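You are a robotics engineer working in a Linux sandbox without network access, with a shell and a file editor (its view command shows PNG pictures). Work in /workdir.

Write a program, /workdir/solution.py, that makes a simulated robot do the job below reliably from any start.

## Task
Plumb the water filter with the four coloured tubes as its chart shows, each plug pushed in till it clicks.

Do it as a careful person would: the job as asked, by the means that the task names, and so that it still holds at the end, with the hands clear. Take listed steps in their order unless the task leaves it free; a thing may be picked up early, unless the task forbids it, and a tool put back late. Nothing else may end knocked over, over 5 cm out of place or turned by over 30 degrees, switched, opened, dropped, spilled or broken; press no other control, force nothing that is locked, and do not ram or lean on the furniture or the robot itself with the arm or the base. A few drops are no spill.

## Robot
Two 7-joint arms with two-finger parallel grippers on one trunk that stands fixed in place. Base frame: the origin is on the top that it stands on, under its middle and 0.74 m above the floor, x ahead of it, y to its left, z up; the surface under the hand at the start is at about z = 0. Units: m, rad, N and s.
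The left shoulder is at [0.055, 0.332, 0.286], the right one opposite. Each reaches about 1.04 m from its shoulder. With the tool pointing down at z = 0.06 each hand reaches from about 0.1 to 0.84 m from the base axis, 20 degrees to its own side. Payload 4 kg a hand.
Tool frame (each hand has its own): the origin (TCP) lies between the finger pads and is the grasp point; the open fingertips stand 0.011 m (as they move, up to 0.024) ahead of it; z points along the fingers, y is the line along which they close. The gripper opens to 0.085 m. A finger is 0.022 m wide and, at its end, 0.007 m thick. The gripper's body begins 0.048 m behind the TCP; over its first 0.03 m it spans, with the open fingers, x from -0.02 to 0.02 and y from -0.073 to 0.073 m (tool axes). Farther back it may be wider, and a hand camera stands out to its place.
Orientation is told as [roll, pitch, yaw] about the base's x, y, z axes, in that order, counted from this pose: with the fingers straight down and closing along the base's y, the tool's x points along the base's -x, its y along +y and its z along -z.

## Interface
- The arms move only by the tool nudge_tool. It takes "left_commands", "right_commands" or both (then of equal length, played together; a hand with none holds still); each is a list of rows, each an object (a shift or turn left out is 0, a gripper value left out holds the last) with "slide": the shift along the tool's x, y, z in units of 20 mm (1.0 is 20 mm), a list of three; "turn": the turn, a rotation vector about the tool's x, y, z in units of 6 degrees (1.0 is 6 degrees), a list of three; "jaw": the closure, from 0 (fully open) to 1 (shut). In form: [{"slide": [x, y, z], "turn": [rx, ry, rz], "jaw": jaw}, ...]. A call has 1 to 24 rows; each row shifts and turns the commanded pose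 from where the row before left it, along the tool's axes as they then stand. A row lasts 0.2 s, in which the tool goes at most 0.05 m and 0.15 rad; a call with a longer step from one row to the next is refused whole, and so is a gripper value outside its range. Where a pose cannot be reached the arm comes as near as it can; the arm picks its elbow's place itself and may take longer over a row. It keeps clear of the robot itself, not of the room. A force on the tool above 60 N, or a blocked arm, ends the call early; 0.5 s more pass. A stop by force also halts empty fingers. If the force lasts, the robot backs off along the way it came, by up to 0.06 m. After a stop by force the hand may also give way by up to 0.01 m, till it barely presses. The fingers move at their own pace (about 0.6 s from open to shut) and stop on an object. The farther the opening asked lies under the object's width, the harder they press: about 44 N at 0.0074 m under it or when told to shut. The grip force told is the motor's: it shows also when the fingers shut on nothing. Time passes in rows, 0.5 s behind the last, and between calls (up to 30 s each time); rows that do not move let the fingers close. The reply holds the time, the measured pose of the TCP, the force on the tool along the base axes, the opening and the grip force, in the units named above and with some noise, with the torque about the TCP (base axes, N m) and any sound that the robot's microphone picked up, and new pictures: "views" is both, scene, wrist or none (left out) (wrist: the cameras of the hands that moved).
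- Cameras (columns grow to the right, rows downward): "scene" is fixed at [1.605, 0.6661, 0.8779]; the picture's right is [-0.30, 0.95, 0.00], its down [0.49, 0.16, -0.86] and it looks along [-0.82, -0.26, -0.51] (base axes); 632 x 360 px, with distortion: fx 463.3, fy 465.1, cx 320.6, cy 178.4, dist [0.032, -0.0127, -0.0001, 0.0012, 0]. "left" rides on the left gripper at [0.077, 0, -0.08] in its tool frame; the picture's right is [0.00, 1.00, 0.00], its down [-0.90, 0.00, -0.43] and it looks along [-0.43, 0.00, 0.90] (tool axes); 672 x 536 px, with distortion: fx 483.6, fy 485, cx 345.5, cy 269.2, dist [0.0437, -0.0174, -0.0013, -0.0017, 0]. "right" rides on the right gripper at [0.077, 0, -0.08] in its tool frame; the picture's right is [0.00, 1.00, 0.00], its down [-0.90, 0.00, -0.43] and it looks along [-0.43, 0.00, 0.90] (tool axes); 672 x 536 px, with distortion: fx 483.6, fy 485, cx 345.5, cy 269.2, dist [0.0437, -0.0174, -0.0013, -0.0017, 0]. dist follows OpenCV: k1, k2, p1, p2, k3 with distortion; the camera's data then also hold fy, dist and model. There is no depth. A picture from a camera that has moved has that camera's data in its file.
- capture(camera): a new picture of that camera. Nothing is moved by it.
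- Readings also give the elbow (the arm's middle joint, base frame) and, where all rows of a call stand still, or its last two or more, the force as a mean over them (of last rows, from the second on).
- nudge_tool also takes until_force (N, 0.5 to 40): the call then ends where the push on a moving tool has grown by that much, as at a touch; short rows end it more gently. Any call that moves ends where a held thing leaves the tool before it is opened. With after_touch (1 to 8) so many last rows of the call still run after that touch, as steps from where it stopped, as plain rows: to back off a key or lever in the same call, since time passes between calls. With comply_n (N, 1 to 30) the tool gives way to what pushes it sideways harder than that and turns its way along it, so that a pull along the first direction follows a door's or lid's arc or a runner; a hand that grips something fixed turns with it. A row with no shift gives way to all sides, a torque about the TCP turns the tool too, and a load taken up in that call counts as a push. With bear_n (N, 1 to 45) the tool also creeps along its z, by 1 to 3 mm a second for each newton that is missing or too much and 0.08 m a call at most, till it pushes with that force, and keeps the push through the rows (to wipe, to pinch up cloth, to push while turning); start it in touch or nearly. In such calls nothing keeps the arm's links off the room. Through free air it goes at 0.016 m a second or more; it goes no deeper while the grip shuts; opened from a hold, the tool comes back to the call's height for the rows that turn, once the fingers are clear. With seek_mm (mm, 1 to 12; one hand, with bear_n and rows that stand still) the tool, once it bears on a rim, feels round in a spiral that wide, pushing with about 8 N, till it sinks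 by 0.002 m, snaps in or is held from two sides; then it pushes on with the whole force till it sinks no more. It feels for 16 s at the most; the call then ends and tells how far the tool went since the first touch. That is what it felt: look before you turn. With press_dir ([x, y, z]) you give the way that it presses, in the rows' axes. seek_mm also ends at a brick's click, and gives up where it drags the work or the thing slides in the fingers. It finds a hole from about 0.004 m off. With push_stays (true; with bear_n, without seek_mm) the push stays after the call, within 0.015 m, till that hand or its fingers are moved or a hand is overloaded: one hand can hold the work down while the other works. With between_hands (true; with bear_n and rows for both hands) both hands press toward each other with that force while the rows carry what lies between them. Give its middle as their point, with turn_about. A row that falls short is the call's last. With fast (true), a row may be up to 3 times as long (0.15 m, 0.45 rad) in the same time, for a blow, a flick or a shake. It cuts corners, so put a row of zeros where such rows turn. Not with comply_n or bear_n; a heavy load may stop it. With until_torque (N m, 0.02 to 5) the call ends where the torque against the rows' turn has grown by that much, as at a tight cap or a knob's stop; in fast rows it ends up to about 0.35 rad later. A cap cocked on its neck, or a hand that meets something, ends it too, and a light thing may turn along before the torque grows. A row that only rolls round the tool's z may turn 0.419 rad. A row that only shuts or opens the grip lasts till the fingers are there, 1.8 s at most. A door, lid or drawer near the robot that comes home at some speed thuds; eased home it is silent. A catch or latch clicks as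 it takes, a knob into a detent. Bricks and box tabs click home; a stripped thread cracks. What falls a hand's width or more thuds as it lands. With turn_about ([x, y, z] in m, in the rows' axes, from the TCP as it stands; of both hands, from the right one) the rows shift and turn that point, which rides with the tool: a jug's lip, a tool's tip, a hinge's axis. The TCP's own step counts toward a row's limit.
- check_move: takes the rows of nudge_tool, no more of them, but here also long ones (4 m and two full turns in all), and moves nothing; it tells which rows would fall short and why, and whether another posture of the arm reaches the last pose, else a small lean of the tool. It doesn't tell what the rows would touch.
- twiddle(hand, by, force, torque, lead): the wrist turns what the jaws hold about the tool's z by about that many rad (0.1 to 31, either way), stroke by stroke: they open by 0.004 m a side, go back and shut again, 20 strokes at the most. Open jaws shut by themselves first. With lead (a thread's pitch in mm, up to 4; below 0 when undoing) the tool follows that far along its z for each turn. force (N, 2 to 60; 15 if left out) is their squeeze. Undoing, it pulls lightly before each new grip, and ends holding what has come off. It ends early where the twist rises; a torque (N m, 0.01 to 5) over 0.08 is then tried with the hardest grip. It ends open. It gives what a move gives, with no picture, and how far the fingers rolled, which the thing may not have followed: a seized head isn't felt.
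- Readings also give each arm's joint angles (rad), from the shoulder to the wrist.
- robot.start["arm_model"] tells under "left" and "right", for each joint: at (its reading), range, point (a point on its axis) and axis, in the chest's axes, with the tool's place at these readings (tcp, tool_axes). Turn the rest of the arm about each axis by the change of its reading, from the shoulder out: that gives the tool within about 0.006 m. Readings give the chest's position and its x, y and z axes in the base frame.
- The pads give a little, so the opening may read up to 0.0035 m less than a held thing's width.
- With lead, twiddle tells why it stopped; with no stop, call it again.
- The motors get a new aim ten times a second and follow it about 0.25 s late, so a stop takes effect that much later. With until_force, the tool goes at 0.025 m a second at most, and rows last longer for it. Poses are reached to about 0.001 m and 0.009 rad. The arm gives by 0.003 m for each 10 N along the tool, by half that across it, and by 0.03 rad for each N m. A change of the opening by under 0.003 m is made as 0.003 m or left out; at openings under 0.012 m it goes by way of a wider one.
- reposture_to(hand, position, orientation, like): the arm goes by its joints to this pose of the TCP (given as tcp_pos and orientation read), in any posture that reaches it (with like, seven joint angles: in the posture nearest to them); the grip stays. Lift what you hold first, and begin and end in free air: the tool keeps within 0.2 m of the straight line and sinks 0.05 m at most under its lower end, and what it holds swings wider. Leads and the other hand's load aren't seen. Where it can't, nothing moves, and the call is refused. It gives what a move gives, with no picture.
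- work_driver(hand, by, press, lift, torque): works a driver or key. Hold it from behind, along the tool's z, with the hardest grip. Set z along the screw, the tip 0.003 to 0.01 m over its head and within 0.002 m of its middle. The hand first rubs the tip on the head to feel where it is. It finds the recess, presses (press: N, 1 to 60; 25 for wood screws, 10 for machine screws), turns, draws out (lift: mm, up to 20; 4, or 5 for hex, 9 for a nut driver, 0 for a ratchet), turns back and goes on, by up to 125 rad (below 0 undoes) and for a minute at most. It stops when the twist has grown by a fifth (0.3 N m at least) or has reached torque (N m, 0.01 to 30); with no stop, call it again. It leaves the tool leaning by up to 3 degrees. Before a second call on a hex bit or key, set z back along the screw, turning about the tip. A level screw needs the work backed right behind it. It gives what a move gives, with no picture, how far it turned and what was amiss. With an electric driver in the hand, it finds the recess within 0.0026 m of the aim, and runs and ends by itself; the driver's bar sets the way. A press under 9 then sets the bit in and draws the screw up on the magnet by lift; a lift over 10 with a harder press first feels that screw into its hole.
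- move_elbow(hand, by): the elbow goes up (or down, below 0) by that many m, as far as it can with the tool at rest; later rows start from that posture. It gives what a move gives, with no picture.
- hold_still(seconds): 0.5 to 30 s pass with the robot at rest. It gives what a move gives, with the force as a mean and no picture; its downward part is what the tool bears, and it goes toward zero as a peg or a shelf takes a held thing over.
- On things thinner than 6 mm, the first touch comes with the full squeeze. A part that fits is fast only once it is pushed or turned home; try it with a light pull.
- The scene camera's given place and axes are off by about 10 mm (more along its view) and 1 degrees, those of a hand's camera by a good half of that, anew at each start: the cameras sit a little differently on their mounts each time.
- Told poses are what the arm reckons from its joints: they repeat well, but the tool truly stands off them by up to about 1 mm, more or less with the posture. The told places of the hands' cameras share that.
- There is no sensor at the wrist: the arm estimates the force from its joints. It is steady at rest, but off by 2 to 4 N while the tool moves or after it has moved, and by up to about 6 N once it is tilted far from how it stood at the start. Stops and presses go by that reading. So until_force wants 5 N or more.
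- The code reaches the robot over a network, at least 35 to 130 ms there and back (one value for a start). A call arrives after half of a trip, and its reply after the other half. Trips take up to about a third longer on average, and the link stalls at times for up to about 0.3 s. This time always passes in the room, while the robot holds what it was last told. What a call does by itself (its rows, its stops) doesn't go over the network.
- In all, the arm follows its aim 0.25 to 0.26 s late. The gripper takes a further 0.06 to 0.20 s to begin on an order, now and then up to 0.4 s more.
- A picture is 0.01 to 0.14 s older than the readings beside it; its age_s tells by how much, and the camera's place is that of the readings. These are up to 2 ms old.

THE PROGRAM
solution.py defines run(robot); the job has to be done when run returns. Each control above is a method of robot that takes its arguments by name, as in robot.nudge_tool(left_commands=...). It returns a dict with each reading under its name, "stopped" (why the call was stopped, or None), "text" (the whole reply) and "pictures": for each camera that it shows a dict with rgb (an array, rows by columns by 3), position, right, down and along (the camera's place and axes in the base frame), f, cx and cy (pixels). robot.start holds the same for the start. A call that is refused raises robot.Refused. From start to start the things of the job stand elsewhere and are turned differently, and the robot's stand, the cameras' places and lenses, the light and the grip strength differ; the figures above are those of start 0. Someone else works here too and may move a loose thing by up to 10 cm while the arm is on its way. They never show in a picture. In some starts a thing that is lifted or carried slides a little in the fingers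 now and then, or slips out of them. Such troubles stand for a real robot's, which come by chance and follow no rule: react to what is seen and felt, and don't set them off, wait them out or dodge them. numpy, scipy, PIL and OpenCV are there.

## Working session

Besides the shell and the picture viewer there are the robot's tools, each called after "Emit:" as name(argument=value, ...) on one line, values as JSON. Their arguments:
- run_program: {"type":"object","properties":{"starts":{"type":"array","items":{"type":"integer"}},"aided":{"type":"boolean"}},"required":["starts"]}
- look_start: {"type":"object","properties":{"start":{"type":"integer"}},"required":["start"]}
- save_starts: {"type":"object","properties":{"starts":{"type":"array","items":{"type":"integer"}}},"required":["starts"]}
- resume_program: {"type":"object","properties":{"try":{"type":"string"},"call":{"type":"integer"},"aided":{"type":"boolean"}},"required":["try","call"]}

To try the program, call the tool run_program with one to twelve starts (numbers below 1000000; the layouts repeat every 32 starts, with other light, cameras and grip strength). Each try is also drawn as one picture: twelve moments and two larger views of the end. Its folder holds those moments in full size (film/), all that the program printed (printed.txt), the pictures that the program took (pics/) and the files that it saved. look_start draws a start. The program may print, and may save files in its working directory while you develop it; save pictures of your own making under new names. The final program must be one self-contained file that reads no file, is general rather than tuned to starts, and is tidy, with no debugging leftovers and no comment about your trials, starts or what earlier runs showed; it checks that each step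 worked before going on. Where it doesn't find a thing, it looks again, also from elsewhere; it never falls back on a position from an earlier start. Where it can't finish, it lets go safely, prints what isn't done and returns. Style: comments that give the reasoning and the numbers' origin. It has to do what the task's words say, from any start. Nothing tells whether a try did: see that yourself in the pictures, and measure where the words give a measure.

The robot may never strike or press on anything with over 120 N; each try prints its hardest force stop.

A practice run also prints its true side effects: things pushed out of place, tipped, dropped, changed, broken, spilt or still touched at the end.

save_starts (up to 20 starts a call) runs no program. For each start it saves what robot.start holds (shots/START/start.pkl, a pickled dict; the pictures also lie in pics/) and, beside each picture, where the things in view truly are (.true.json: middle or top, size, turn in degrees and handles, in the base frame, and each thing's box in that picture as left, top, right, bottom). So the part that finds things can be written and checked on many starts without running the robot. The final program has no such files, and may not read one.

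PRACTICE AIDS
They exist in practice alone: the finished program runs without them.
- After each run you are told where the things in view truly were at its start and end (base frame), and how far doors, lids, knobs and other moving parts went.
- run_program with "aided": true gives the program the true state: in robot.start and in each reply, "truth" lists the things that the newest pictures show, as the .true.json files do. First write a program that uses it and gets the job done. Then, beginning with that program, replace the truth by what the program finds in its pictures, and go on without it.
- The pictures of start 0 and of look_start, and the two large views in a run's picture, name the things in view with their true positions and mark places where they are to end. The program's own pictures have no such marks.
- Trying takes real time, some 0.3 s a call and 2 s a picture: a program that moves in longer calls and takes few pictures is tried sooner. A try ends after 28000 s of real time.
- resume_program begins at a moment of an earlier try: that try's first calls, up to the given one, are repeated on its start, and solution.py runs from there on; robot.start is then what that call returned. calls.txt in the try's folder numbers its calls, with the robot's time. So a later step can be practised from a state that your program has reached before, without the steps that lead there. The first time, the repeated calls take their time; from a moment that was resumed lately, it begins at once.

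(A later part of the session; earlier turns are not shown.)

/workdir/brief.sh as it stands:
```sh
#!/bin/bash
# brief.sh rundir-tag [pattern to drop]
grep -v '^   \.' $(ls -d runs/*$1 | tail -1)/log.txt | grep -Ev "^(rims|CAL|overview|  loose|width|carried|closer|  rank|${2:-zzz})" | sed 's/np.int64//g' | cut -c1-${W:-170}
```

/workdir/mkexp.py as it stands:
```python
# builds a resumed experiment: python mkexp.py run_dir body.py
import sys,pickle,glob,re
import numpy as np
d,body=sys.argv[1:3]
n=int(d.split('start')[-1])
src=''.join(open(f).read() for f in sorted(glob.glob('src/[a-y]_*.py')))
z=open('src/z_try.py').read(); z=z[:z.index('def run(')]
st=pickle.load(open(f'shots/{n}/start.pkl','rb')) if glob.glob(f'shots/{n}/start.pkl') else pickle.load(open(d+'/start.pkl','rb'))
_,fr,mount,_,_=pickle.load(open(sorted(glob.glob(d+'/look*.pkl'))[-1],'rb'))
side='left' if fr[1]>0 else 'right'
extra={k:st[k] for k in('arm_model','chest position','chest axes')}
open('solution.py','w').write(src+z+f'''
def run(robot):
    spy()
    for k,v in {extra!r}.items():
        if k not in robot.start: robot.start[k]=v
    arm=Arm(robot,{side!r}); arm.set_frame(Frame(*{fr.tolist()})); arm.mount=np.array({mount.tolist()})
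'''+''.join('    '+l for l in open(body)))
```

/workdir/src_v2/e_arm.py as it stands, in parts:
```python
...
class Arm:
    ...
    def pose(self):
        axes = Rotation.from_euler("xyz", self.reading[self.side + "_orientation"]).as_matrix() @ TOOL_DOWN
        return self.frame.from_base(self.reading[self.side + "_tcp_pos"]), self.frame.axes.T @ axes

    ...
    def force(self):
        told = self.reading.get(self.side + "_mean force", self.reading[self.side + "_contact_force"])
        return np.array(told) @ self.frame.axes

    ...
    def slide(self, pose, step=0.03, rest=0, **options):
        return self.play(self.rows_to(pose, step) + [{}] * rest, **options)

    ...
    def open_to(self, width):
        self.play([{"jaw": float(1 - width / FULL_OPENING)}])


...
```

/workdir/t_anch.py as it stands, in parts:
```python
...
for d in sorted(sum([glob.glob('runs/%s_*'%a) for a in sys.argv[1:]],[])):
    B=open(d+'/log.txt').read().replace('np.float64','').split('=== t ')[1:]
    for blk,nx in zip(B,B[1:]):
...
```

View /workdir/v/a.png

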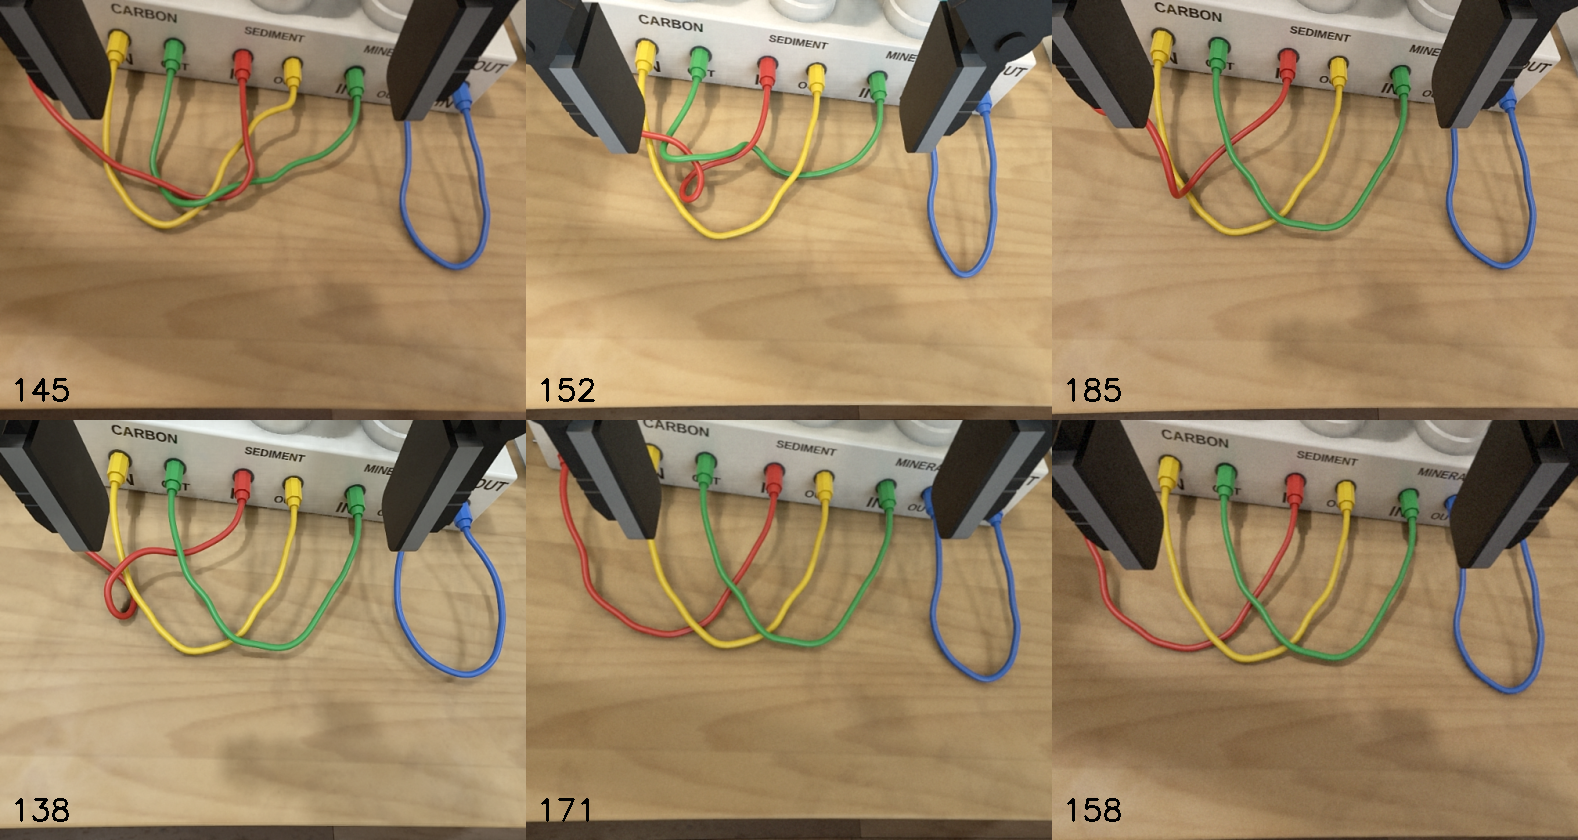

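```bash
cd /workdir && grep -c 'could not be looked' runs/034_*/log.txt | grep -v ':0'; f=$(grep -l 'could not be looked' runs/034_*/log.txt | head -1); n=$(grep -n 'could not be looked' $f | head -1 | cut -d: -f1); sed -n "$((n-32)),$((n+32))p" $f | sed 's/np.float64//g' | cut -c1-250
```

```text
runs/034_start152/log.txt:4
   . 187 t318 rows5 p [145.4, -240.4, 240.5] off [0.4, -0.4, 0.5] [-0.1, -0.1, 0.2] F [-0.6, 2.0, -0.6] w 0.0853 q [1.24, 0.84, 1.82, 1.91, -1.01, 1.52, 1.54] room 0.109 
   . 188 LOOK
=== t 318.5 filled {1, 4, 6, 7} home 
  loose <r 125.0 177.5 20.0 yaw -75.0 pitch 0.0 m0.98> <r 124.2 177.4 17.1 yaw -72.7 pitch -2.7 m0.99>
  loose <r 170.0 192.5 8.0 yaw -60.0 pitch 0.0 m0.96> <r 170.9 189.4 6.2 yaw -57.2 pitch -0.1 m0.99>
  loose <g 83.0 188.0 8.0 yaw 22.5 pitch 0.0 m0.96> <g 82.8 188.7 6.1 yaw 20.8 pitch -4.2 m1.00>
  loose <g 51.5 263.0 5.0 yaw 22.5 pitch 0.0 m0.96> <g 51.4 262.6 5.8 yaw 20.4 pitch -3.3 m1.00>
  rank <r 124.2 177.4 17.1 yaw -72.7 pitch -2.7 m0.99> 0 now 3.41 later 2.73 gap -0.0
  rank <g 82.8 188.7 6.1 yaw 20.8 pitch -4.2 m1.00> 2 now 2.73 later 3.41 gap -1000.0
next <r 124.2 177.4 17.1 yaw -72.7 pitch -2.7 m0.99> 0
TRAP blue [55, 56, 57, 64]
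   . 189 t323 rows1 p [145.2, -239.6, 240.6] off [-0.1, 0.6, 0.4] [-0.2, 0.0, -0.1] F [0.9, 1.7, -0.3] w 0.0136 q [1.24, 0.84, 1.82, 1.91, -1.01, 1.52, 1.54] room 0.109 
   . 190 t327 rows15 p [189.9, 161.6, 92.2] off [0.2, 0.1, -0.6] [-0.1, -0.1, 0.1] F [1.6, 0.9, -1.3] w 0.0136 q [0.25, 1.34, 1.33, 0.65, -0.97, 1.45, 2.12] room 0.032 
   . 191 LOOK
handle <r 172.0 185.5 3.6 yaw 124.6 pitch -1.8 m0.00> 0.006 (18, 0, True) sink -1.1 gap -1.9
free place [-37.14, -26.64, 0.0] [-0.0, 0.0, 30.0] cost 0.678 False to [103.37, 138.32, 17.15]
   . 192 t328 rows1 p [190.7, 158.8, 93.1] off [0.5, -0.3, 0.5] [-0.2, 0.1, -0.2] F [0.3, 1.1, 0.9] w 0.0136 q [0.27, 1.34, 1.34, 0.68, -0.95, 1.43, 2.13] room 0.039 
   . 193 t332 rows14until_force p [179.4, 177.1, 33.2] off [2.5, -1.4, 5.9] [0.1, -0.2, -0.4] F [0.6, 0.4, 1.6] w 0.015 q [0.25, 1.42, 1.32, 0.7, -1.0, 1.33, 2.15] room 0.033 STOP stopped in row 14 (left hand): the force on the tool changed by as muc
down short 6.4 [0.57, 0.42, 1.6]
TROUBLE the fingers landed on something
   . 194 t333 rows1 p [177.9, 176.9, 33.5] off [-1.5, -0.2, 0.3] [-0.3, 0.4, 0.6] F [0.4, -0.2, 1.2] w 0.0231 q [0.24, 1.42, 1.32, 0.68, -0.99, 1.35, 2.13] room 0.032 
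   . 195 t334 rows5 p [188.0, 159.3, 92.4] off [-3.2, -0.1, -0.2] [-0.2, 0.7, 0.7] F [-4.2, 1.3, -2.0] w 0.0235 q [0.27, 1.33, 1.32, 0.68, -0.93, 1.43, 2.12] room 0.037 
   . 196 t338 rows9until_force p [161.8, 131.3, 147.9] off [11.8, 51.3, -102.1] [-1.0, 23.8, -27.7] F [-3.6, 1.2, -4.3] w 0.0231 q [0.35, 1.19, 1.37, 0.98, -1.03, 1.4, 1.95] room 0.054 STOP stopped in row 4 (left hand): the force on the tool changed 
   . 197 t340 rows4 p [177.3, 144.5, 122.2] off [0.8, -0.8, 2.0] [0.1, -0.4, -0.2] F [-3.6, 0.4, 0.3] w 0.0231 q [0.32, 1.25, 1.33, 0.86, -0.98, 1.4, 2.05] room 0.047 
   . 198 t343 rows8until_force p [153.0, 112.2, 148.0] off [43.0, 142.2, -122.0] [3.3, 23.5, -30.0] F [-3.9, 2.8, -4.2] w 0.0231 q [0.4, 1.16, 1.36, 1.07, -1.0, 1.38, 2.0] room 0.064 STOP stopped in row 2 (left hand): the force on the tool changed by
   . 199 t344 rows5 p [177.7, 144.0, 122.0] off [1.2, -1.3, 1.8] [-0.0, -0.2, -0.1] F [-4.2, -0.8, -0.6] w 0.0231 q [0.31, 1.24, 1.31, 0.85, -0.96, 1.39, 2.04] room 0.045 
   . 200 t346 rows10until_force p [172.0, 128.8, 128.9] off [-58.0, 228.8, -131.1] [1.1, 15.9, -38.6] F [-4.0, 1.9, -3.7] w 0.0231 q [0.35, 1.23, 1.34, 0.91, -0.96, 1.41, 2.0] room 0.055 STOP stopped in row 2 (left hand): the force on the tool change
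   . 201 t347 rows2 p [177.9, 144.7, 121.2] off [1.4, -0.7, 1.0] [-0.2, 0.3, 0.2] F [-5.6, 1.2, -1.5] w 0.0231 q [0.31, 1.25, 1.32, 0.83, -0.96, 1.41, 2.03] room 0.044 
   . 202 t350 rows11until_force p [165.0, 115.0, 133.9] off [-5.0, 255.0, -136.1] [12.9, 22.7, -35.7] F [-3.6, 2.3, -0.3] w 0.0231 q [0.36, 1.21, 1.34, 0.95, -0.97, 1.43, 1.97] room 0.057 STOP stopped in row 2 (left hand): the force on the tool chang
   . 203 t351 rows4 p [178.0, 144.4, 121.6] off [1.5, -1.0, 1.4] [-0.0, 0.2, -0.3] F [-4.2, 0.3, -1.4] w 0.0231 q [0.31, 1.25, 1.31, 0.84, -0.96, 1.4, 2.04] room 0.045 
   . 204 t354 rows15until_force p [164.4, 113.0, 130.0] off [44.4, 373.0, -140.0] [14.0, 23.1, -38.4] F [-3.4, 2.1, -2.3] w 0.0231 q [0.38, 1.2, 1.33, 1.0, -0.96, 1.39, 2.03] room 0.061 STOP stopped in row 2 (left hand): the force on the tool changed
   . 205 t355 rows4 p [177.4, 144.5, 121.5] off [1.0, -0.8, 1.3] [-0.4, -0.0, -0.2] F [-3.6, 1.5, -2.6] w 0.0231 q [0.3, 1.24, 1.3, 0.84, -0.95, 1.4, 2.04] room 0.042 
TROUBLE the table could not be looked at
   . 206 t358 rows8until_force p [151.5, 138.9, 166.2] off [1.5, 8.9, -63.8] [-1.2, 15.9, -18.0] F [-4.2, 1.7, -4.7] w 0.0231 q [0.32, 1.12, 1.32, 1.05, -1.06, 1.36, 1.84] room 0.044 STOP stopped in row 5 (left hand): the force on the tool changed by
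   . 207 t359 rows3 p [165.3, 142.5, 145.1] off [1.3, 0.4, 1.9] [0.1, -0.3, -0.1] F [-2.9, 1.2, -3.2] w 0.0231 q [0.31, 1.18, 1.3, 0.94, -1.0, 1.38, 1.94] room 0.042 
   . 208 t362 rows6until_force p [141.4, 112.5, 166.5] off [31.4, 92.5, -83.5] [2.6, 16.8, -20.5] F [-2.1, 4.1, -3.5] w 0.0231 q [0.37, 1.08, 1.31, 1.14, -1.0, 1.35, 1.89] room 0.054 STOP stopped in row 2 (left hand): the force on the tool changed by
   . 209 t364 rows5 p [165.3, 142.4, 145.1] off [1.3, 0.3, 1.9] [0.3, -0.1, -0.5] F [-2.7, 1.4, -1.5] w 0.0231 q [0.31, 1.16, 1.26, 0.95, -0.96, 1.35, 1.94] room 0.040 
   . 210 t366 rows8until_force p [161.5, 124.3, 149.2] off [-68.5, 174.3, -90.8] [2.1, 9.8, -27.8] F [-2.8, 4.7, -5.3] w 0.0231 q [0.35, 1.15, 1.3, 1.0, -0.96, 1.37, 1.87] room 0.050 STOP stopped in row 2 (left hand): the force on the tool changed by
   . 211 t367 rows2 p [165.5, 141.5, 144.0] off [1.5, -0.7, 0.8] [-0.0, -0.5, 0.1] F [-1.9, 2.2, -2.2] w 0.0231 q [0.31, 1.16, 1.26, 0.95, -0.97, 1.36, 1.93] room 0.040 
   . 212 t369 rows9until_force p [154.8, 112.9, 152.6] off [-15.2, 202.9, -97.4] [13.1, 17.7, -25.9] F [-2.7, 3.3, -4.3] w 0.0231 q [0.35, 1.13, 1.29, 1.04, -0.96, 1.39, 1.87] room 0.051 STOP stopped in row 2 (left hand): the force on the tool change
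   . 213 t370 rows4 p [165.7, 141.0, 144.0] off [1.7, -1.2, 0.8] [-0.2, -0.4, -0.0] F [-1.8, -1.0, -4.3] w 0.0231 q [0.3, 1.16, 1.25, 0.94, -0.96, 1.36, 1.92] room 0.038 
   . 214 t373 rows13until_force p [150.7, 106.1, 151.0] off [30.7, 316.1, -99.0] [13.6, 17.3, -26.7] F [-3.3, 1.4, -3.8] w 0.0235 q [0.38, 1.11, 1.28, 1.1, -0.95, 1.35, 1.91] room 0.056 STOP stopped in row 2 (left hand): the force on the tool changed
   . 215 t375 rows4 p [165.6, 140.9, 144.1] off [1.7, -1.2, 0.9] [-0.3, -0.3, -0.3] F [-3.0, -1.3, -2.2] w 0.0231 q [0.3, 1.15, 1.24, 0.94, -0.94, 1.36, 1.92] room 0.036 
TROUBLE the table could not be looked at
   . 216 t376 rows6until_force p [158.0, 133.0, 156.5] off [-17.0, 33.0, -63.5] [-1.4, 17.9, -20.4] F [-2.3, 0.4, -3.2] w 0.0231 q [0.32, 1.11, 1.26, 1.03, -0.99, 1.34, 1.84] room 0.042 STOP stopped in row 2 (left hand): the force on the tool changed
   . 217 t378 rows3 p [166.1, 141.4, 145.0] off [2.1, -0.7, 1.8] [0.0, -0.2, -0.3] F [-4.4, 1.6, -1.0] w 0.0231 q [0.3, 1.15, 1.24, 0.94, -0.94, 1.35, 1.92] room 0.037 
   . 218 t380 rows7until_force p [147.5, 110.1, 160.3] off [12.5, 120.1, -79.7] [2.5, 17.9, -21.3] F [-2.9, 2.1, -4.9] w 0.0235 q [0.37, 1.08, 1.27, 1.12, -0.96, 1.33, 1.87] room 0.053 STOP stopped in row 2 (left hand): the force on the tool changed 
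   . 219 t382 rows4 p [166.0, 141.4, 144.9] off [2.0, -0.7, 1.7] [0.1, -0.4, -0.2] F [-1.3, -0.4, -1.5] w 0.0231 q [0.3, 1.14, 1.23, 0.95, -0.93, 1.34, 1.92] room 0.037 
   . 220 t384 rows9until_force p [163.8, 125.4, 146.7] off [-91.2, 205.4, -83.3] [2.0, 10.1, -28.6] F [-5.3, 2.3, -4.2] w 0.0231 q [0.34, 1.14, 1.25, 0.98, -0.92, 1.36, 1.86] room 0.046 STOP stopped in row 2 (left hand): the force on the tool changed
   . 221 t384 rows2 p [165.9, 141.5, 144.4] off [1.9, -0.7, 1.2] [0.0, -0.2, 0.0] F [-1.1, -0.7, -0.8] w 0.0231 q [0.3, 1.15, 1.23, 0.94, -0.93, 1.34, 1.92] room 0.036 
   . 222 t387 rows10until_force p [158.2, 117.0, 149.6] off [-36.8, 237.0, -90.4] [13.7, 17.7, -27.0] F [-3.5, 2.4, -1.1] w 0.0231 q [0.35, 1.12, 1.25, 1.03, -0.93, 1.36, 1.87] room 0.047 STOP stopped in row 2 (left hand): the force on the tool chang
   . 223 t388 rows3 p [166.1, 141.0, 144.1] off [2.1, -1.2, 0.9] [-0.1, -0.1, 0.0] F [-2.3, -0.9, -1.4] w 0.0231 q [0.3, 1.15, 1.22, 0.94, -0.92, 1.35, 1.91] room 0.036 
   . 224 t390 rows14until_force p [156.5, 112.3, 147.8] off [11.5, 352.3, -92.2] [14.0, 17.7, -28.2] F [-3.0, 2.5, -1.2] w 0.0231 q [0.36, 1.11, 1.24, 1.06, -0.92, 1.34, 1.9] room 0.050 STOP stopped in row 2 (left hand): the force on the tool changed
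   . 225 t392 rows4 p [165.3, 142.1, 144.2] off [1.4, -0.1, 1.0] [0.1, -0.2, -0.1] F [0.4, -1.3, -3.5] w 0.0231 q [0.3, 1.14, 1.22, 0.95, -0.92, 1.34, 1.92] room 0.035 
TROUBLE the table could not be looked at
   . 226 t394 rows6until_force p [151.2, 127.6, 165.2] off [1.2, 47.6, -84.8] [-1.0, 17.9, -19.4] F [-3.5, -0.5, -4.8] w 0.0231 q [0.34, 1.08, 1.25, 1.08, -0.95, 1.31, 1.84] room 0.045 STOP stopped in row 2 (left hand): the force on the tool changed 
   . 227 t395 rows3 p [166.3, 141.6, 144.8] off [2.4, -0.5, 1.6] [-0.1, -0.4, -0.3] F [-1.5, 1.1, -3.1] w 0.0231 q [0.3, 1.14, 1.21, 0.94, -0.92, 1.34, 1.92] room 0.034 
   . 228 t398 rows8until_force p [144.2, 109.9, 165.1] off [34.2, 139.9, -104.9] [2.9, 18.0, -22.5] F [-4.0, 2.2, -3.5] w 0.0231 q [0.37, 1.06, 1.24, 1.13, -0.92, 1.31, 1.89] room 0.051 STOP stopped in row 2 (left hand): the force on the tool changed
   . 229 t400 rows5 p [165.9, 141.2, 144.7] off [1.9, -0.9, 1.5] [0.0, -0.2, -0.1] F [0.0, 0.1, -1.3] w 0.0231 q [0.29, 1.14, 1.2, 0.94, -0.9, 1.33, 1.91] room 0.033 
   . 230 t402 rows10until_force p [162.5, 122.5, 150.6] off [-67.5, 222.5, -109.4] [2.0, 9.9, -28.1] F [-2.3, 2.1, -2.3] w 0.0231 q [0.34, 1.12, 1.23, 1.0, -0.89, 1.35, 1.85] room 0.046 STOP stopped in row 2 (left hand): the force on the tool changed
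   . 231 t403 rows3 p [166.7, 140.6, 143.9] off [2.7, -1.6, 0.7] [-0.0, -0.5, -0.2] F [-0.7, -0.3, -0.6] w 0.0231 q [0.3, 1.14, 1.2, 0.95, -0.9, 1.33, 1.91] room 0.034 
   . 232 t405 rows11until_force p [156.8, 110.7, 153.8] off [-13.2, 250.7, -116.2] [13.3, 17.4, -26.5] F [-3.3, 3.6, -3.8] w 0.0231 q [0.35, 1.1, 1.22, 1.04, -0.9, 1.35, 1.86] room 0.046 STOP stopped in row 2 (left hand): the force on the tool change
   . 233 t407 rows4 p [166.7, 140.9, 144.2] off [2.7, -1.3, 1.0] [0.0, -0.4, -0.5] F [-0.1, -1.2, -3.4] w 0.0231 q [0.3, 1.13, 1.19, 0.95, -0.9, 1.32, 1.91] room 0.033 
   . 234 t409 rows15until_force p [154.1, 102.2, 153.7] off [34.1, 362.2, -116.3] [13.7, 17.4, -27.7] F [-2.1, 1.8, -2.9] w 0.0231 q [0.38, 1.08, 1.22, 1.1, -0.89, 1.32, 1.89] room 0.052 STOP stopped in row 2 (left hand): the force on the tool change
   . 235 t411 rows5 p [166.6, 141.1, 144.1] off [2.6, -1.0, 0.9] [0.0, -0.4, -0.2] F [-1.0, 1.0, -0.6] w 0.0231 q [0.29, 1.13, 1.18, 0.95, -0.89, 1.32, 1.9] room 0.032 
```

```bash
cd /workdir && ./brief.sh 034_start158 'before|down short|touch|push|seated|$' | sed 's/np.float64//g; s/filled {.*//' | sed -n '22,120p'
```

```text
next <r 93.7 -39.7 8.1 yaw -47.2 pitch -4.4 m1.00> 3
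grip (20, 0, False) sink 3.4 gap 3.4 
=== t 462.2 
next <g 76.3 192.9 4.9 yaw 33.4 pitch -2.3 m1.00> 2
TRAP blue [2, 3, 4, 5, 6, 7]
handle <g 214.7 306.2 3.0 yaw 89.9 pitch 6.1 m0.00> 0.006 ((-42.0), (0.0), False) sink -5.5 gap -3.1
free place [-5.52, -159.42, 0.0] [-0.0, 0.0, 15.0] cost 0.214 False to [60.39, 79.48, 4.88]
TROUBLE the fingers landed on something
=== t 500.4 
next <g 79.2 192.7 8.2 yaw 34.4 pitch -1.0 m1.00> 2
TRAP blue [1, 2, 3, 4, 5, 7]
handle <g 215.0 301.3 5.4 yaw 80.0 pitch -1.0 m0.00> 0.006 ((-33.0), (6.0), False) sink -3.9 gap 0.5
free place [10.0, -180.0, 0.0] [0.0, 0.0, 0.0] cost 0.220 False to [53.2, 85.15, 8.24]
TROUBLE the fingers landed on something
=== t 536.9 
next <g 79.7 193.4 8.2 yaw 33.2 pitch -3.3 m1.00> 2
TRAP blue [1, 2, 3, 4, 7]
handle <g 212.1 297.0 7.0 yaw 71.8 pitch 2.3 m0.00> 0.006 ((-32.0), (11.0), False) sink -2.3 gap 1.3
free place [10.0, -180.0, 0.0] [0.0, 0.0, 0.0] cost 0.220 False to [57.99, 81.15, 8.21]
TROUBLE the fingers missed
=== t 571.0 
next <g 82.8 192.0 7.2 yaw 32.9 pitch -1.8 m1.00> 2
TRAP blue [2, 3, 4, 5, 6, 7]
handle <g 214.7 304.4 3.0 yaw 82.4 pitch 2.1 m0.00> 0.006 ((34.0), (-4.0), True) sink -5.6 gap -0.1
free place [-62.07, -128.07, 0.0] [-0.0, -0.0, 30.0] cost 0.219 False to [52.88, 83.84, 7.21]
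=== t 619.5 
next <g 131.1 -2.2 8.3 yaw 85.4 pitch 4.4 m0.96> 2
FREE gap -1000.0
handle <g 134.7 35.6 3.0 yaw 83.6 pitch 0.8 m0.00> 0.006 (0, 0, False) sink 1.8 gap 3.9
free place [-29.78, 69.88, 0.0] [0.0, -0.0, -45.0] cost 0.217 True to [84.44, 68.82, 8.34]
=== t 654.9 
next <g 74.1 73.6 4.8 yaw 46.7 pitch 2.1 m0.96> 2
FREE gap -1000.0
handle <g 113.2 113.8 3.0 yaw 46.6 pitch 2.5 m0.00> 0.006 (0, 0, False) sink 1.5 gap 3.3
free place [-9.84, -190.2, 0.0] [0.0, -0.0, -15.0] cost 0.286 False to [55.08, -88.37, 4.83]
=== t 700.4 
next <g 53.4 -100.7 8.3 yaw 30.0 pitch -5.6 m1.00> 2
grip (20, 0, False) sink 6.1 gap 3.8 
=== t 744.3 
next <g 41.4 37.5 6.8 yaw -21.5 pitch -0.8 m1.00> 5
FREE gap -10.9
TROUBLE no room for the fingers on the tube
=== t 766.2 
next <g 41.1 37.4 6.1 yaw -21.7 pitch -1.6 m1.00> 5
FREE gap -10.9
TROUBLE no room for the fingers on the tube
=== t 790.6 
next <g 41.5 37.4 6.2 yaw -21.8 pitch -2.2 m1.00> 5
FREE gap -10.9
TROUBLE no room for the fingers on the tube
=== t 815.8 
next <g 41.9 36.7 7.4 yaw -21.4 pitch -3.6 m0.99> 5
FREE gap -11.0
TROUBLE no room for the fingers on the tube
=== t 839.3 
next <g 40.6 37.5 5.6 yaw -21.3 pitch -0.6 m0.99> 5
FREE gap -10.9
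TROUBLE no room for the fingers on the tube
=== t 864.5 
next <g 43.0 36.2 10.3 yaw -22.0 pitch -2.9 m1.00> 5
FREE gap -10.9
handle <g 200.9 -39.2 3.0 yaw -58.6 pitch -3.1 m0.00> 0.006 (0, 0, False) sink 1.4 gap 2.2
free place [40.92, -9.86, 0.0] [-0.0, -0.0, -45.0] cost 0.179 True to [140.71, 47.57, 8.0]
=== t 908.8 
next <g 181.9 124.2 6.9 yaw -79.4 pitch -1.7 m0.99> 5
grip (20, 0, False) sink 3.4 gap 3.9 
=== t 960.2 
```

```bash
cd /workdir && python rounds.py 034_start158 744 790 864 && cp v/a.png v/a1.png && python rounds.py 034_start152 60 120 318 440 ; sed -n '/ 235 t411/,/=== t/p' runs/034_start152/log.txt | cut -c1-200 | head -24;  ./brief.sh 034_start152 'before|down short|touch|push|seated|$' | sed 's/np.float64//g; s/filled {.*//' | sed -n '1,120p'
```

```text
744 [427, 429, 431, 433, 435] [438, 441] 36759
790 [461, 463, 465, 467, 469] [472, 475] 38666
864 [513, 515, 517, 519, 521] [524, 527] 38072
60 [31, 33, 35, 37, 39] [42, 49] 34007
120 [63, 65, 67, 69, 71] [77, 84] 33747
318 [180, 182, 184, 186, 188] [] 41038
440 [191, 241, 243, 245, 247] [250] 30533
   . 235 t411 rows5 p [166.6, 141.1, 144.1] off [2.6, -1.0, 0.9] [0.0, -0.4, -0.2] F [-1.0, 1.0, -0.6] w 0.0231 q [0.29, 1.13, 1.18, 0.95, -0.89, 1.32, 1.9] room 0.032 
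TROUBLE the table could not be looked at
   . 236 t414 rows6until_force p [150.4, 137.7, 175.0] off [0.4, 7.7, -55.0] [-1.2, 13.8, -15.1] F [-2.7, -0.3, -3.2] w 0.0231 q [0.3, 1.04, 1.2, 1.07, -0.96, 1.3, 1.77] room 0.034 STOP stopped in row
   . 237 t416 rows4 p [165.9, 142.3, 145.4] off [1.9, 0.2, 2.2] [0.3, -0.6, -0.2] F [0.6, -0.6, -1.3] w 0.0235 q [0.29, 1.12, 1.17, 0.96, -0.87, 1.31, 1.9] room 0.031 
   . 238 t424 rows6until_force p [111.3, 19.1, 251.8] off [1.3, -0.9, 1.8] [0.0, -0.5, -0.4] F [0.3, 0.3, -2.1] w 0.0235 q [0.57, 0.74, 1.35, 1.56, -0.96, 1.24, 1.7] room 0.074 
   . 239 t425 rows1until_force p [109.7, 20.3, 249.4] off [-0.3, 0.3, -0.6] [0.4, -0.2, 0.2] F [1.5, 0.9, -1.6] w 0.0235 q [0.57, 0.74, 1.35, 1.56, -0.96, 1.23, 1.69] room 0.074 
   . 240 t426 rows1 p [109.7, 20.2, 249.7] off [-0.1, 0.0, 0.0] [0.1, 0.0, 0.1] F [0.7, 0.2, -1.8] w 0.0853 q [0.57, 0.74, 1.35, 1.56, -0.96, 1.24, 1.69] room 0.074 
   . 241 LOOK
   . 242 t428 rows5 p [230.1, -49.8, 239.9] off [0.1, 0.2, -0.1] [0.2, 0.3, -0.0] F [0.4, -0.0, -1.0] w 0.0853 q [0.73, 0.94, 1.38, 1.2, -0.85, 1.48, 1.21] room 0.126 
   . 243 LOOK
   . 244 t429 rows3 p [170.1, -90.1, 249.9] off [0.1, -0.1, -0.1] [0.1, -0.5, 0.1] F [1.4, 0.6, 0.5] w 0.0853 q [0.72, 0.73, 1.34, 1.54, -0.93, 1.42, 1.47] room 0.121 
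   . 245 LOOK
   . 246 t430 rows5 p [119.7, -210.3, 250.1] off [-0.3, -0.3, 0.1] [0.2, 0.0, 0.2] F [0.8, -0.4, -1.3] w 0.0853 q [1.2, 0.58, 1.62, 1.9, -0.81, 1.28, 1.44] room 0.087 
   . 247 LOOK
=== t 430.5 filled {1, 4, 6, 7} home 
=== t 59.2 filled set() home 
next <b 44.3 -45.9 6.7 yaw 19.2 pitch 1.5 m0.98> 7
grip (20, 0, False) sink 3.4 gap 4.2 
=== t 118.0 
next <b 74.5 -3.2 7.6 yaw 44.1 pitch -3.2 m1.00> 6
grip (20, 0, False) sink 3.4 gap 3.2 
=== t 175.2 
next <y 99.3 -185.7 8.2 yaw -24.0 pitch -1.2 m1.00> 4
grip (20, 0, False) sink 3.5 gap 3.7 
=== t 236.1 
next <y 97.7 -154.0 10.3 yaw 49.0 pitch 1.5 m0.98> 1
grip (20, 0, False) sink 3.5 gap 3.2 
=== t 287.2 
next <r 122.2 175.5 17.1 yaw -70.8 pitch -0.1 m1.00> 0
TRAP blue [56, 57, 58]
handle <r 164.7 191.5 3.0 yaw 125.6 pitch 5.8 m0.00> 0.006 ((15.0), (10.0), True) sink -2.2 gap -1.1
free place [-35.43, -29.02, 0.0] [-0.0, -0.0, 45.0] cost 0.566 False to [111.23, 135.1, 17.13]
TROUBLE the fingers landed on something
=== t 318.5 
next <r 124.2 177.4 17.1 yaw -72.7 pitch -2.7 m0.99> 0
TRAP blue [55, 56, 57, 64]
handle <r 172.0 185.5 3.6 yaw 124.6 pitch -1.8 m0.00> 0.006 (18, 0, True) sink -1.1 gap -1.9
free place [-37.14, -26.64, 0.0] [-0.0, 0.0, 30.0] cost 0.678 False to [103.37, 138.32, 17.15]
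TROUBLE the fingers landed on something
TROUBLE the table could not be looked at
TROUBLE the table could not be looked at
TROUBLE the table could not be looked at
TROUBLE the table could not be looked at
=== t 430.5 
next <r 161.5 190.5 5.1 yaw -99.0 pitch -1.6 m0.95> 0
TRAP blue [3, 4, 5, 6]
handle <r 148.4 117.7 3.0 yaw -100.8 pitch -0.4 m0.00> 0.006 (0, 0, True) sink 1.9 gap 3.9
free place [9.88, -110.03, 0.0] [0.0, -0.0, 45.0] cost 0.193 True to [126.17, 81.9, 5.08]
=== t 469.9 
next <r 117.9 69.6 8.7 yaw -65.6 pitch 4.2 m0.81> 0
TROUBLE the plug has moved
=== t 494.4 
next <r 119.2 67.1 12.2 yaw -69.6 pitch 3.9 m0.77> 0
TROUBLE the plug has moved
=== t 519.6 
next <r 116.7 69.7 5.8 yaw -64.0 pitch 5.4 m0.82> 0
handle <r 151.4 18.2 3.0 yaw -56.7 pitch 0.7 m0.00> 0.006 (0, 0, False) sink 1.9 gap 3.2
free place [-49.91, -99.9, 0.0] [0.0, 0.0, 30.0] cost 0.175 False to [55.81, -40.03, 5.85]
=== t 566.0 
next <g 83.4 187.8 8.8 yaw 20.2 pitch -6.7 m0.99> 2
TRAP blue [0, 1, 2, 3, 4]
handle <g 241.3 279.5 3.0 yaw 91.8 pitch 5.7 m0.00> 0.006 ((34.0), (1.0), True) sink -3.9 gap -1.0
free place [-36.58, -159.55, 0.0] [-0.0, 0.0, 15.0] cost 0.219 False to [49.1, 80.72, 8.78]
=== t 620.6 
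next <g 30.6 89.7 9.1 yaw 30.6 pitch -1.9 m1.00> 5
grip (20, 7, False) sink 0.8 gap 2.2 
=== t 669.8 
next <g 111.4 -15.4 8.3 yaw 39.7 pitch -1.6 m1.00> 2
FREE gap -3.4
handle <g 112.2 -15.8 8.0 yaw 40.1 pitch 0.0 m1.00> 0.016 (-18, 0, False) sink 3.8 gap 1.6
free place [-27.35, -91.85, 0.0] [0.0, 0.0, 30.0] cost 0.349 False to [86.9, -91.59, 7.99]
=== t 716.4 
next <g 45.8 -75.6 7.8 yaw 37.3 pitch -2.1 m1.00> 2
grip (20, 0, False) sink 6.2 gap 2.5 
=== t 766.4 
next <r 92.3 -29.4 8.5 yaw -43.0 pitch -5.1 m1.00> 0
grip (20, 0, False) sink 6.1 gap 3.6 woven
SEEK depth 13.0 [-12.96, -0.08, -0.6]
=== t 822.5 
next <r 178.0 -18.5 16.9 yaw -123.5 pitch -2.2 m0.99> 3
FREE gap -0.1
handle <r 178.2 -18.4 17.2 yaw -123.5 pitch -1.2 m0.91> 0.016 (-18, 0, True) sink 4.2 gap 3.8
free place [-50.96, 100.19, 0.0] [0.0, 0.0, 45.0] cost 0.313 True to [134.91, 68.14, 17.17]
=== t 882.1 
next <r 186.0 48.2 8.8 yaw -114.7 pitch -4.2 m0.99> 3
grip (20, -14, False) sink 1.0 gap 3.8 
=== t 937.7 
=== t 983.4 
=== t 1007.7 
```

View /workdir/v/a1.png

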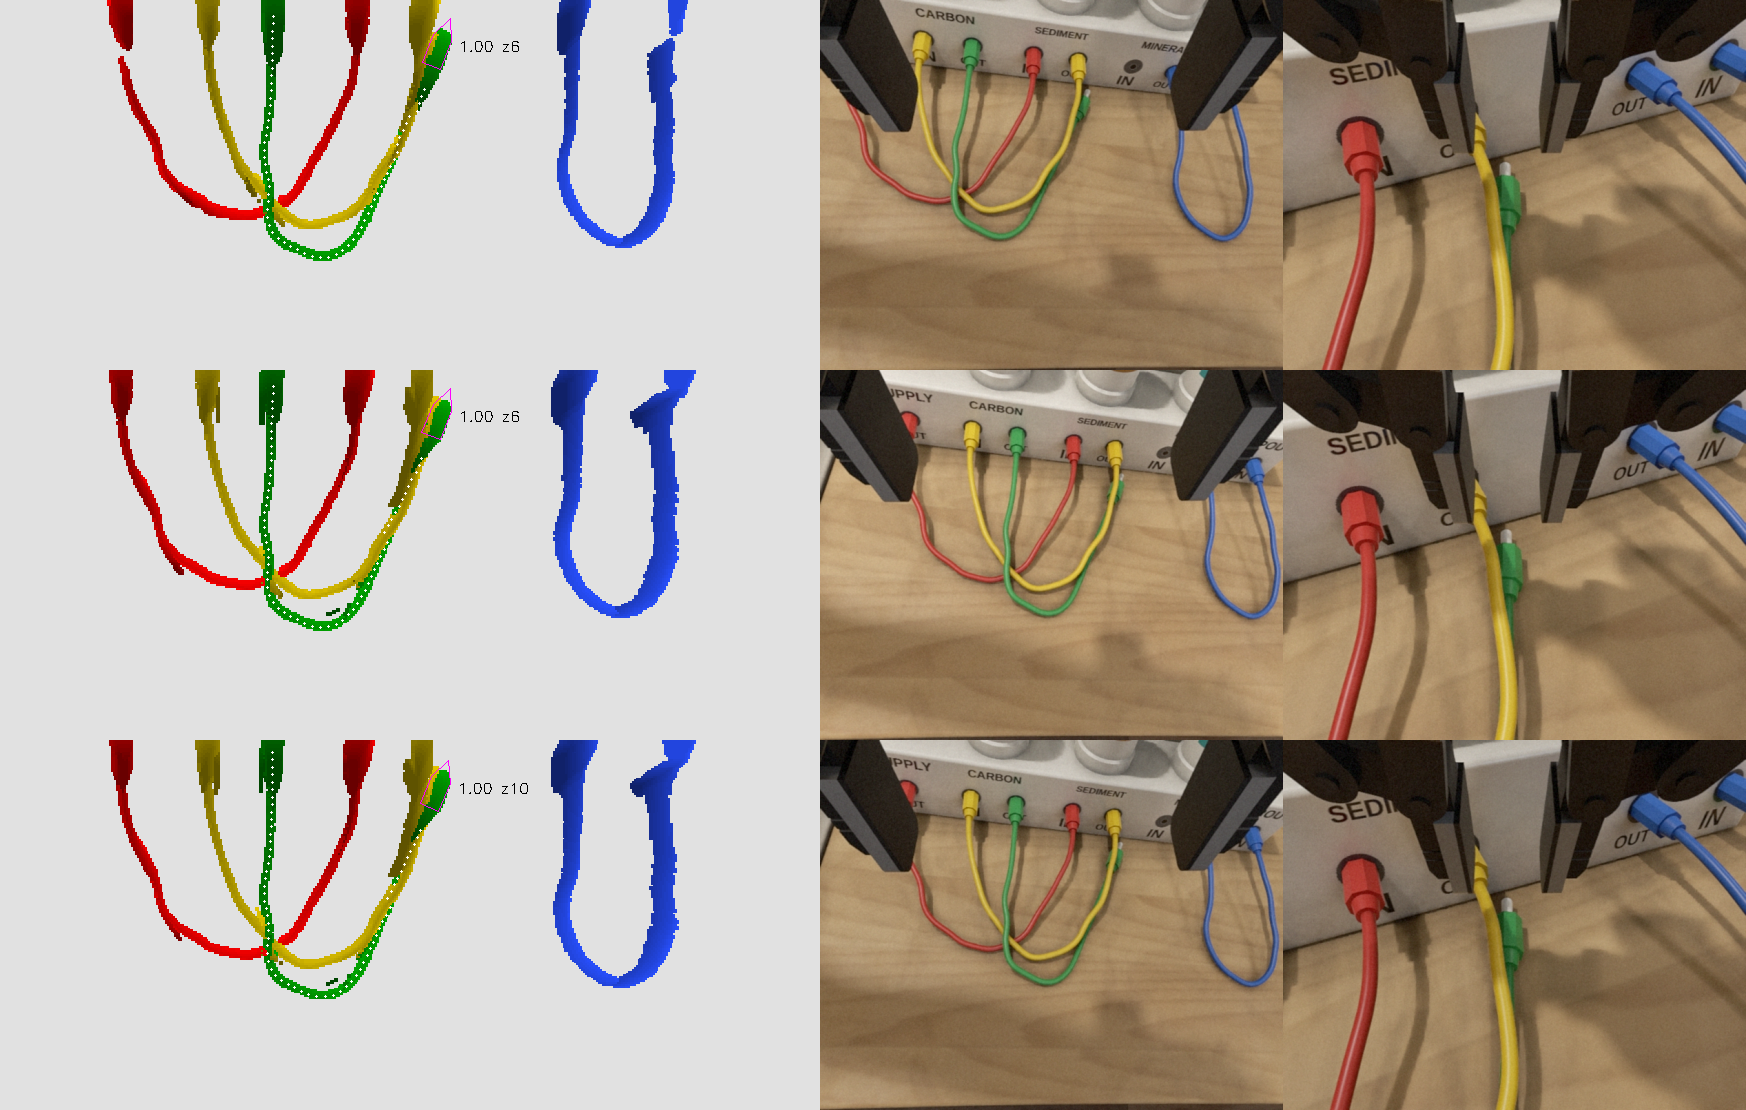

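View /workdir/v/a.png

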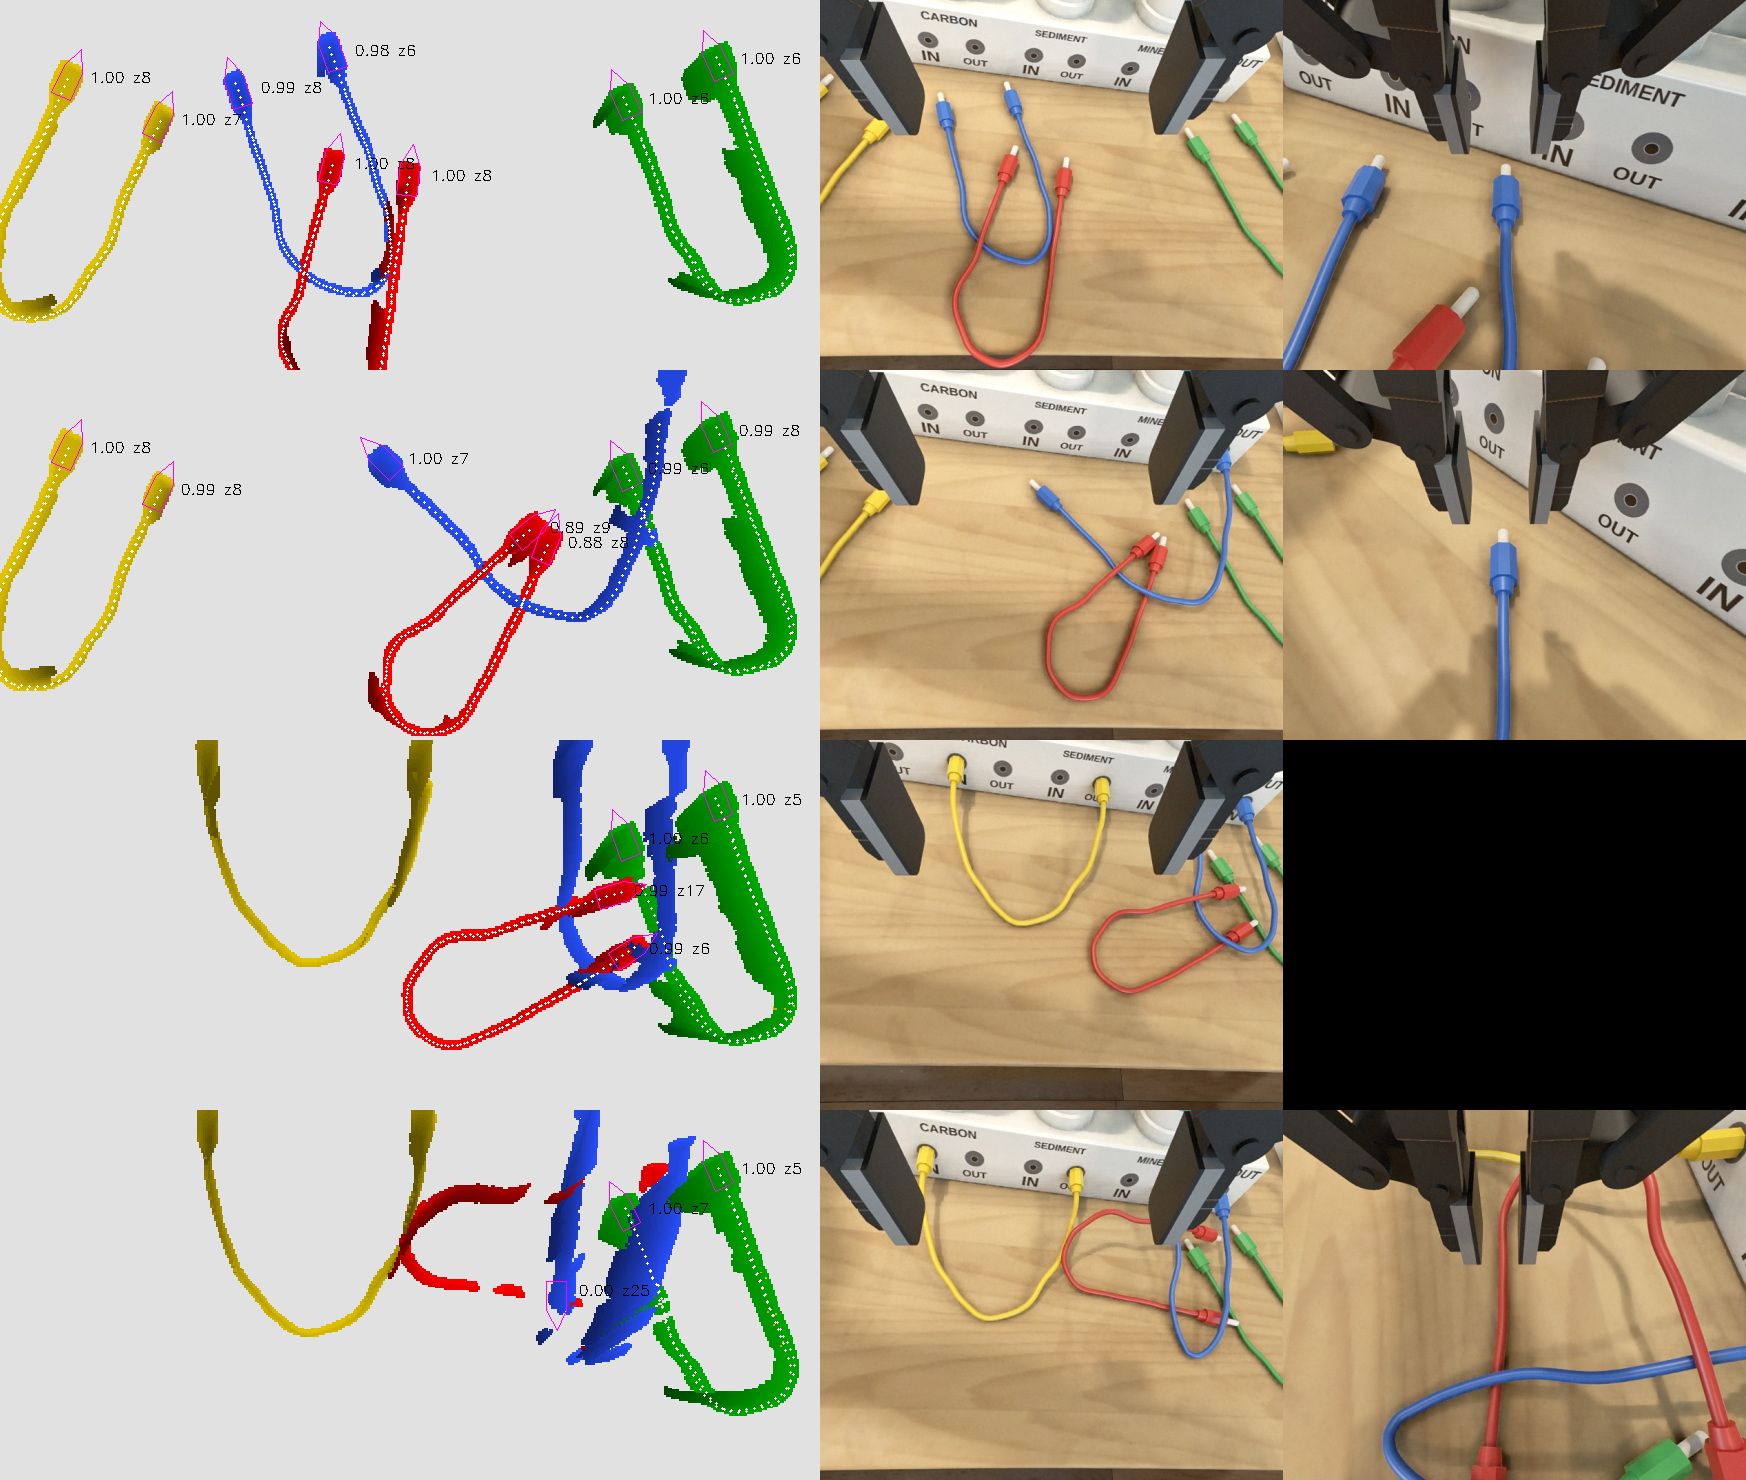

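```bash
cd /workdir && sed -n '193,199p' runs/034_start152/calls.txt; cat > e1.py <<'E'
def both():
    robot.capture(camera='left'); robot.capture(camera='scene'); print((1000*arm.pose[0]).round(),arm.force.round(1),arm.width)
both()
arm.slide((arm.aim[0]-0.05*X,arm.aim[1]),0.01,until_force=9); both()
arm.open_to(0.06); both()
arm.slide((arm.aim[0]+0.06*Z,arm.aim[1]),0.01,until_force=9); both()
E
cat > sheet.py <<'E'
from PIL import Image
import glob,sys
d=sorted(glob.glob('/workdir/runs/*'+sys.argv[1]))[-1]; n=int(sys.argv[2])
L=sorted(glob.glob(d+'/pics/*_left.png'))[-n:]; S=sorted(glob.glob(d+'/pics/*_scene.png'))[-n:]
box=tuple(map(int,sys.argv[3:7])) if len(sys.argv)>3 else (340,150,540,310)
W=Image.new('RGB',(450*n,720))
for k,(a,b) in enumerate(zip(L,S)):
    W.paste(Image.open(a).convert('RGB').rotate(180).resize((450,360)),(450*k,0)); W.paste(Image.open(b).convert('RGB').crop(box).resize((450,360),Image.LANCZOS),(450*k,360))
W.save('/workdir/v/a.png')
E
```

```text
193 328.2 s nudge_tool
194 331.9 s nudge_tool
195 332.8 s nudge_tool
196 334.4 s nudge_tool
197 338.3 s nudge_tool
198 339.7 s nudge_tool
199 342.7 s nudge_tool
```

Emit:
save_starts(starts=[152])

```text
shots/152: start.pkl, pics/000_scene.true.json, pics/000_right.true.json, pics/000_left.true.json
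```

```bash
cd /workdir && python mkexp.py runs/034_start152 e1.py
```

```text
(no output)
```

Emit:
resume_program(try="034_start152", call=196)

```text
start 152: the program ran to its end; ended at 342 s after 11 calls; force stops 0; side effects: none; picture: runs/036_start152/film.png
truly, at the start (base frame, m): red tube middle [0.669, 0.272, 0.006]; red tube plug middle [0.581, 0.347, 0.008], turned 30.0 degrees; red tube plug middle [0.631, 0.384, 0.008], turned 37.0 degrees; yellow tube middle [0.461, 0.154, 0.004]; yellow tube plug middle [0.384, 0.246, 0.008], turned 20.0 degrees; yellow tube plug middle [0.459, 0.274, 0.008], turned 20.0 degrees; green tube middle [0.829, 0.543, 0.004]; green tube plug middle [0.709, 0.548, 0.008], turned 68.0 degrees; green tube plug middle [0.739, 0.622, 0.008], turned 68.0 degrees; blue tube middle [0.601, 0.323, 0.004]; blue tube plug middle [0.484, 0.335, 0.008], turned 62.0 degrees; blue tube plug middle [0.517, 0.409, 0.008], turned 64.0 degrees
truly, at the end (base frame, m): red tube middle [0.714, 0.397, 0.007]; red tube plug middle [0.733, 0.51, 0.018], turned -28.0 degrees; red tube plug middle [0.777, 0.492, 0.008], turned -14.0 degrees; yellow tube middle [0.559, 0.349, 0.022]; green tube middle [0.829, 0.543, 0.004]; green tube plug middle [0.709, 0.548, 0.008], turned 68.0 degrees; green tube plug middle [0.739, 0.622, 0.008], turned 68.0 degrees; blue tube middle [0.732, 0.514, 0.027]; blue tube plug middle [0.63, 0.569, 0.04], turned 44.0 degrees; blue tube plug middle [0.678, 0.618, 0.04], turned 44.0 degrees; chrome dome cover middle [0.861, 0.705, 0.016], turned 45.0 degrees; new cartridge middle [0.939, 0.655, 0.039], turned 45.0 degrees; worn cartridge middle [0.826, 0.782, 0.039], turned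 45.0 degrees; brass ring nut middle [1.037, 0.663, 0.008], turned 45.0 degrees
[188. 160.  92.] [-4.2  1.3 -2. ] 0.0235
[141. 159.  92.] [1.5 1.8 0.6] 0.0235
[141. 159.  93.] [1.5 1.8 0.5] 0.0605
[140. 159. 153.] [ 0.3 -0.4  0.3] 0.0605
```

```bash
cd /workdir && python sheet.py start152 4
```

```text
(no output)
```

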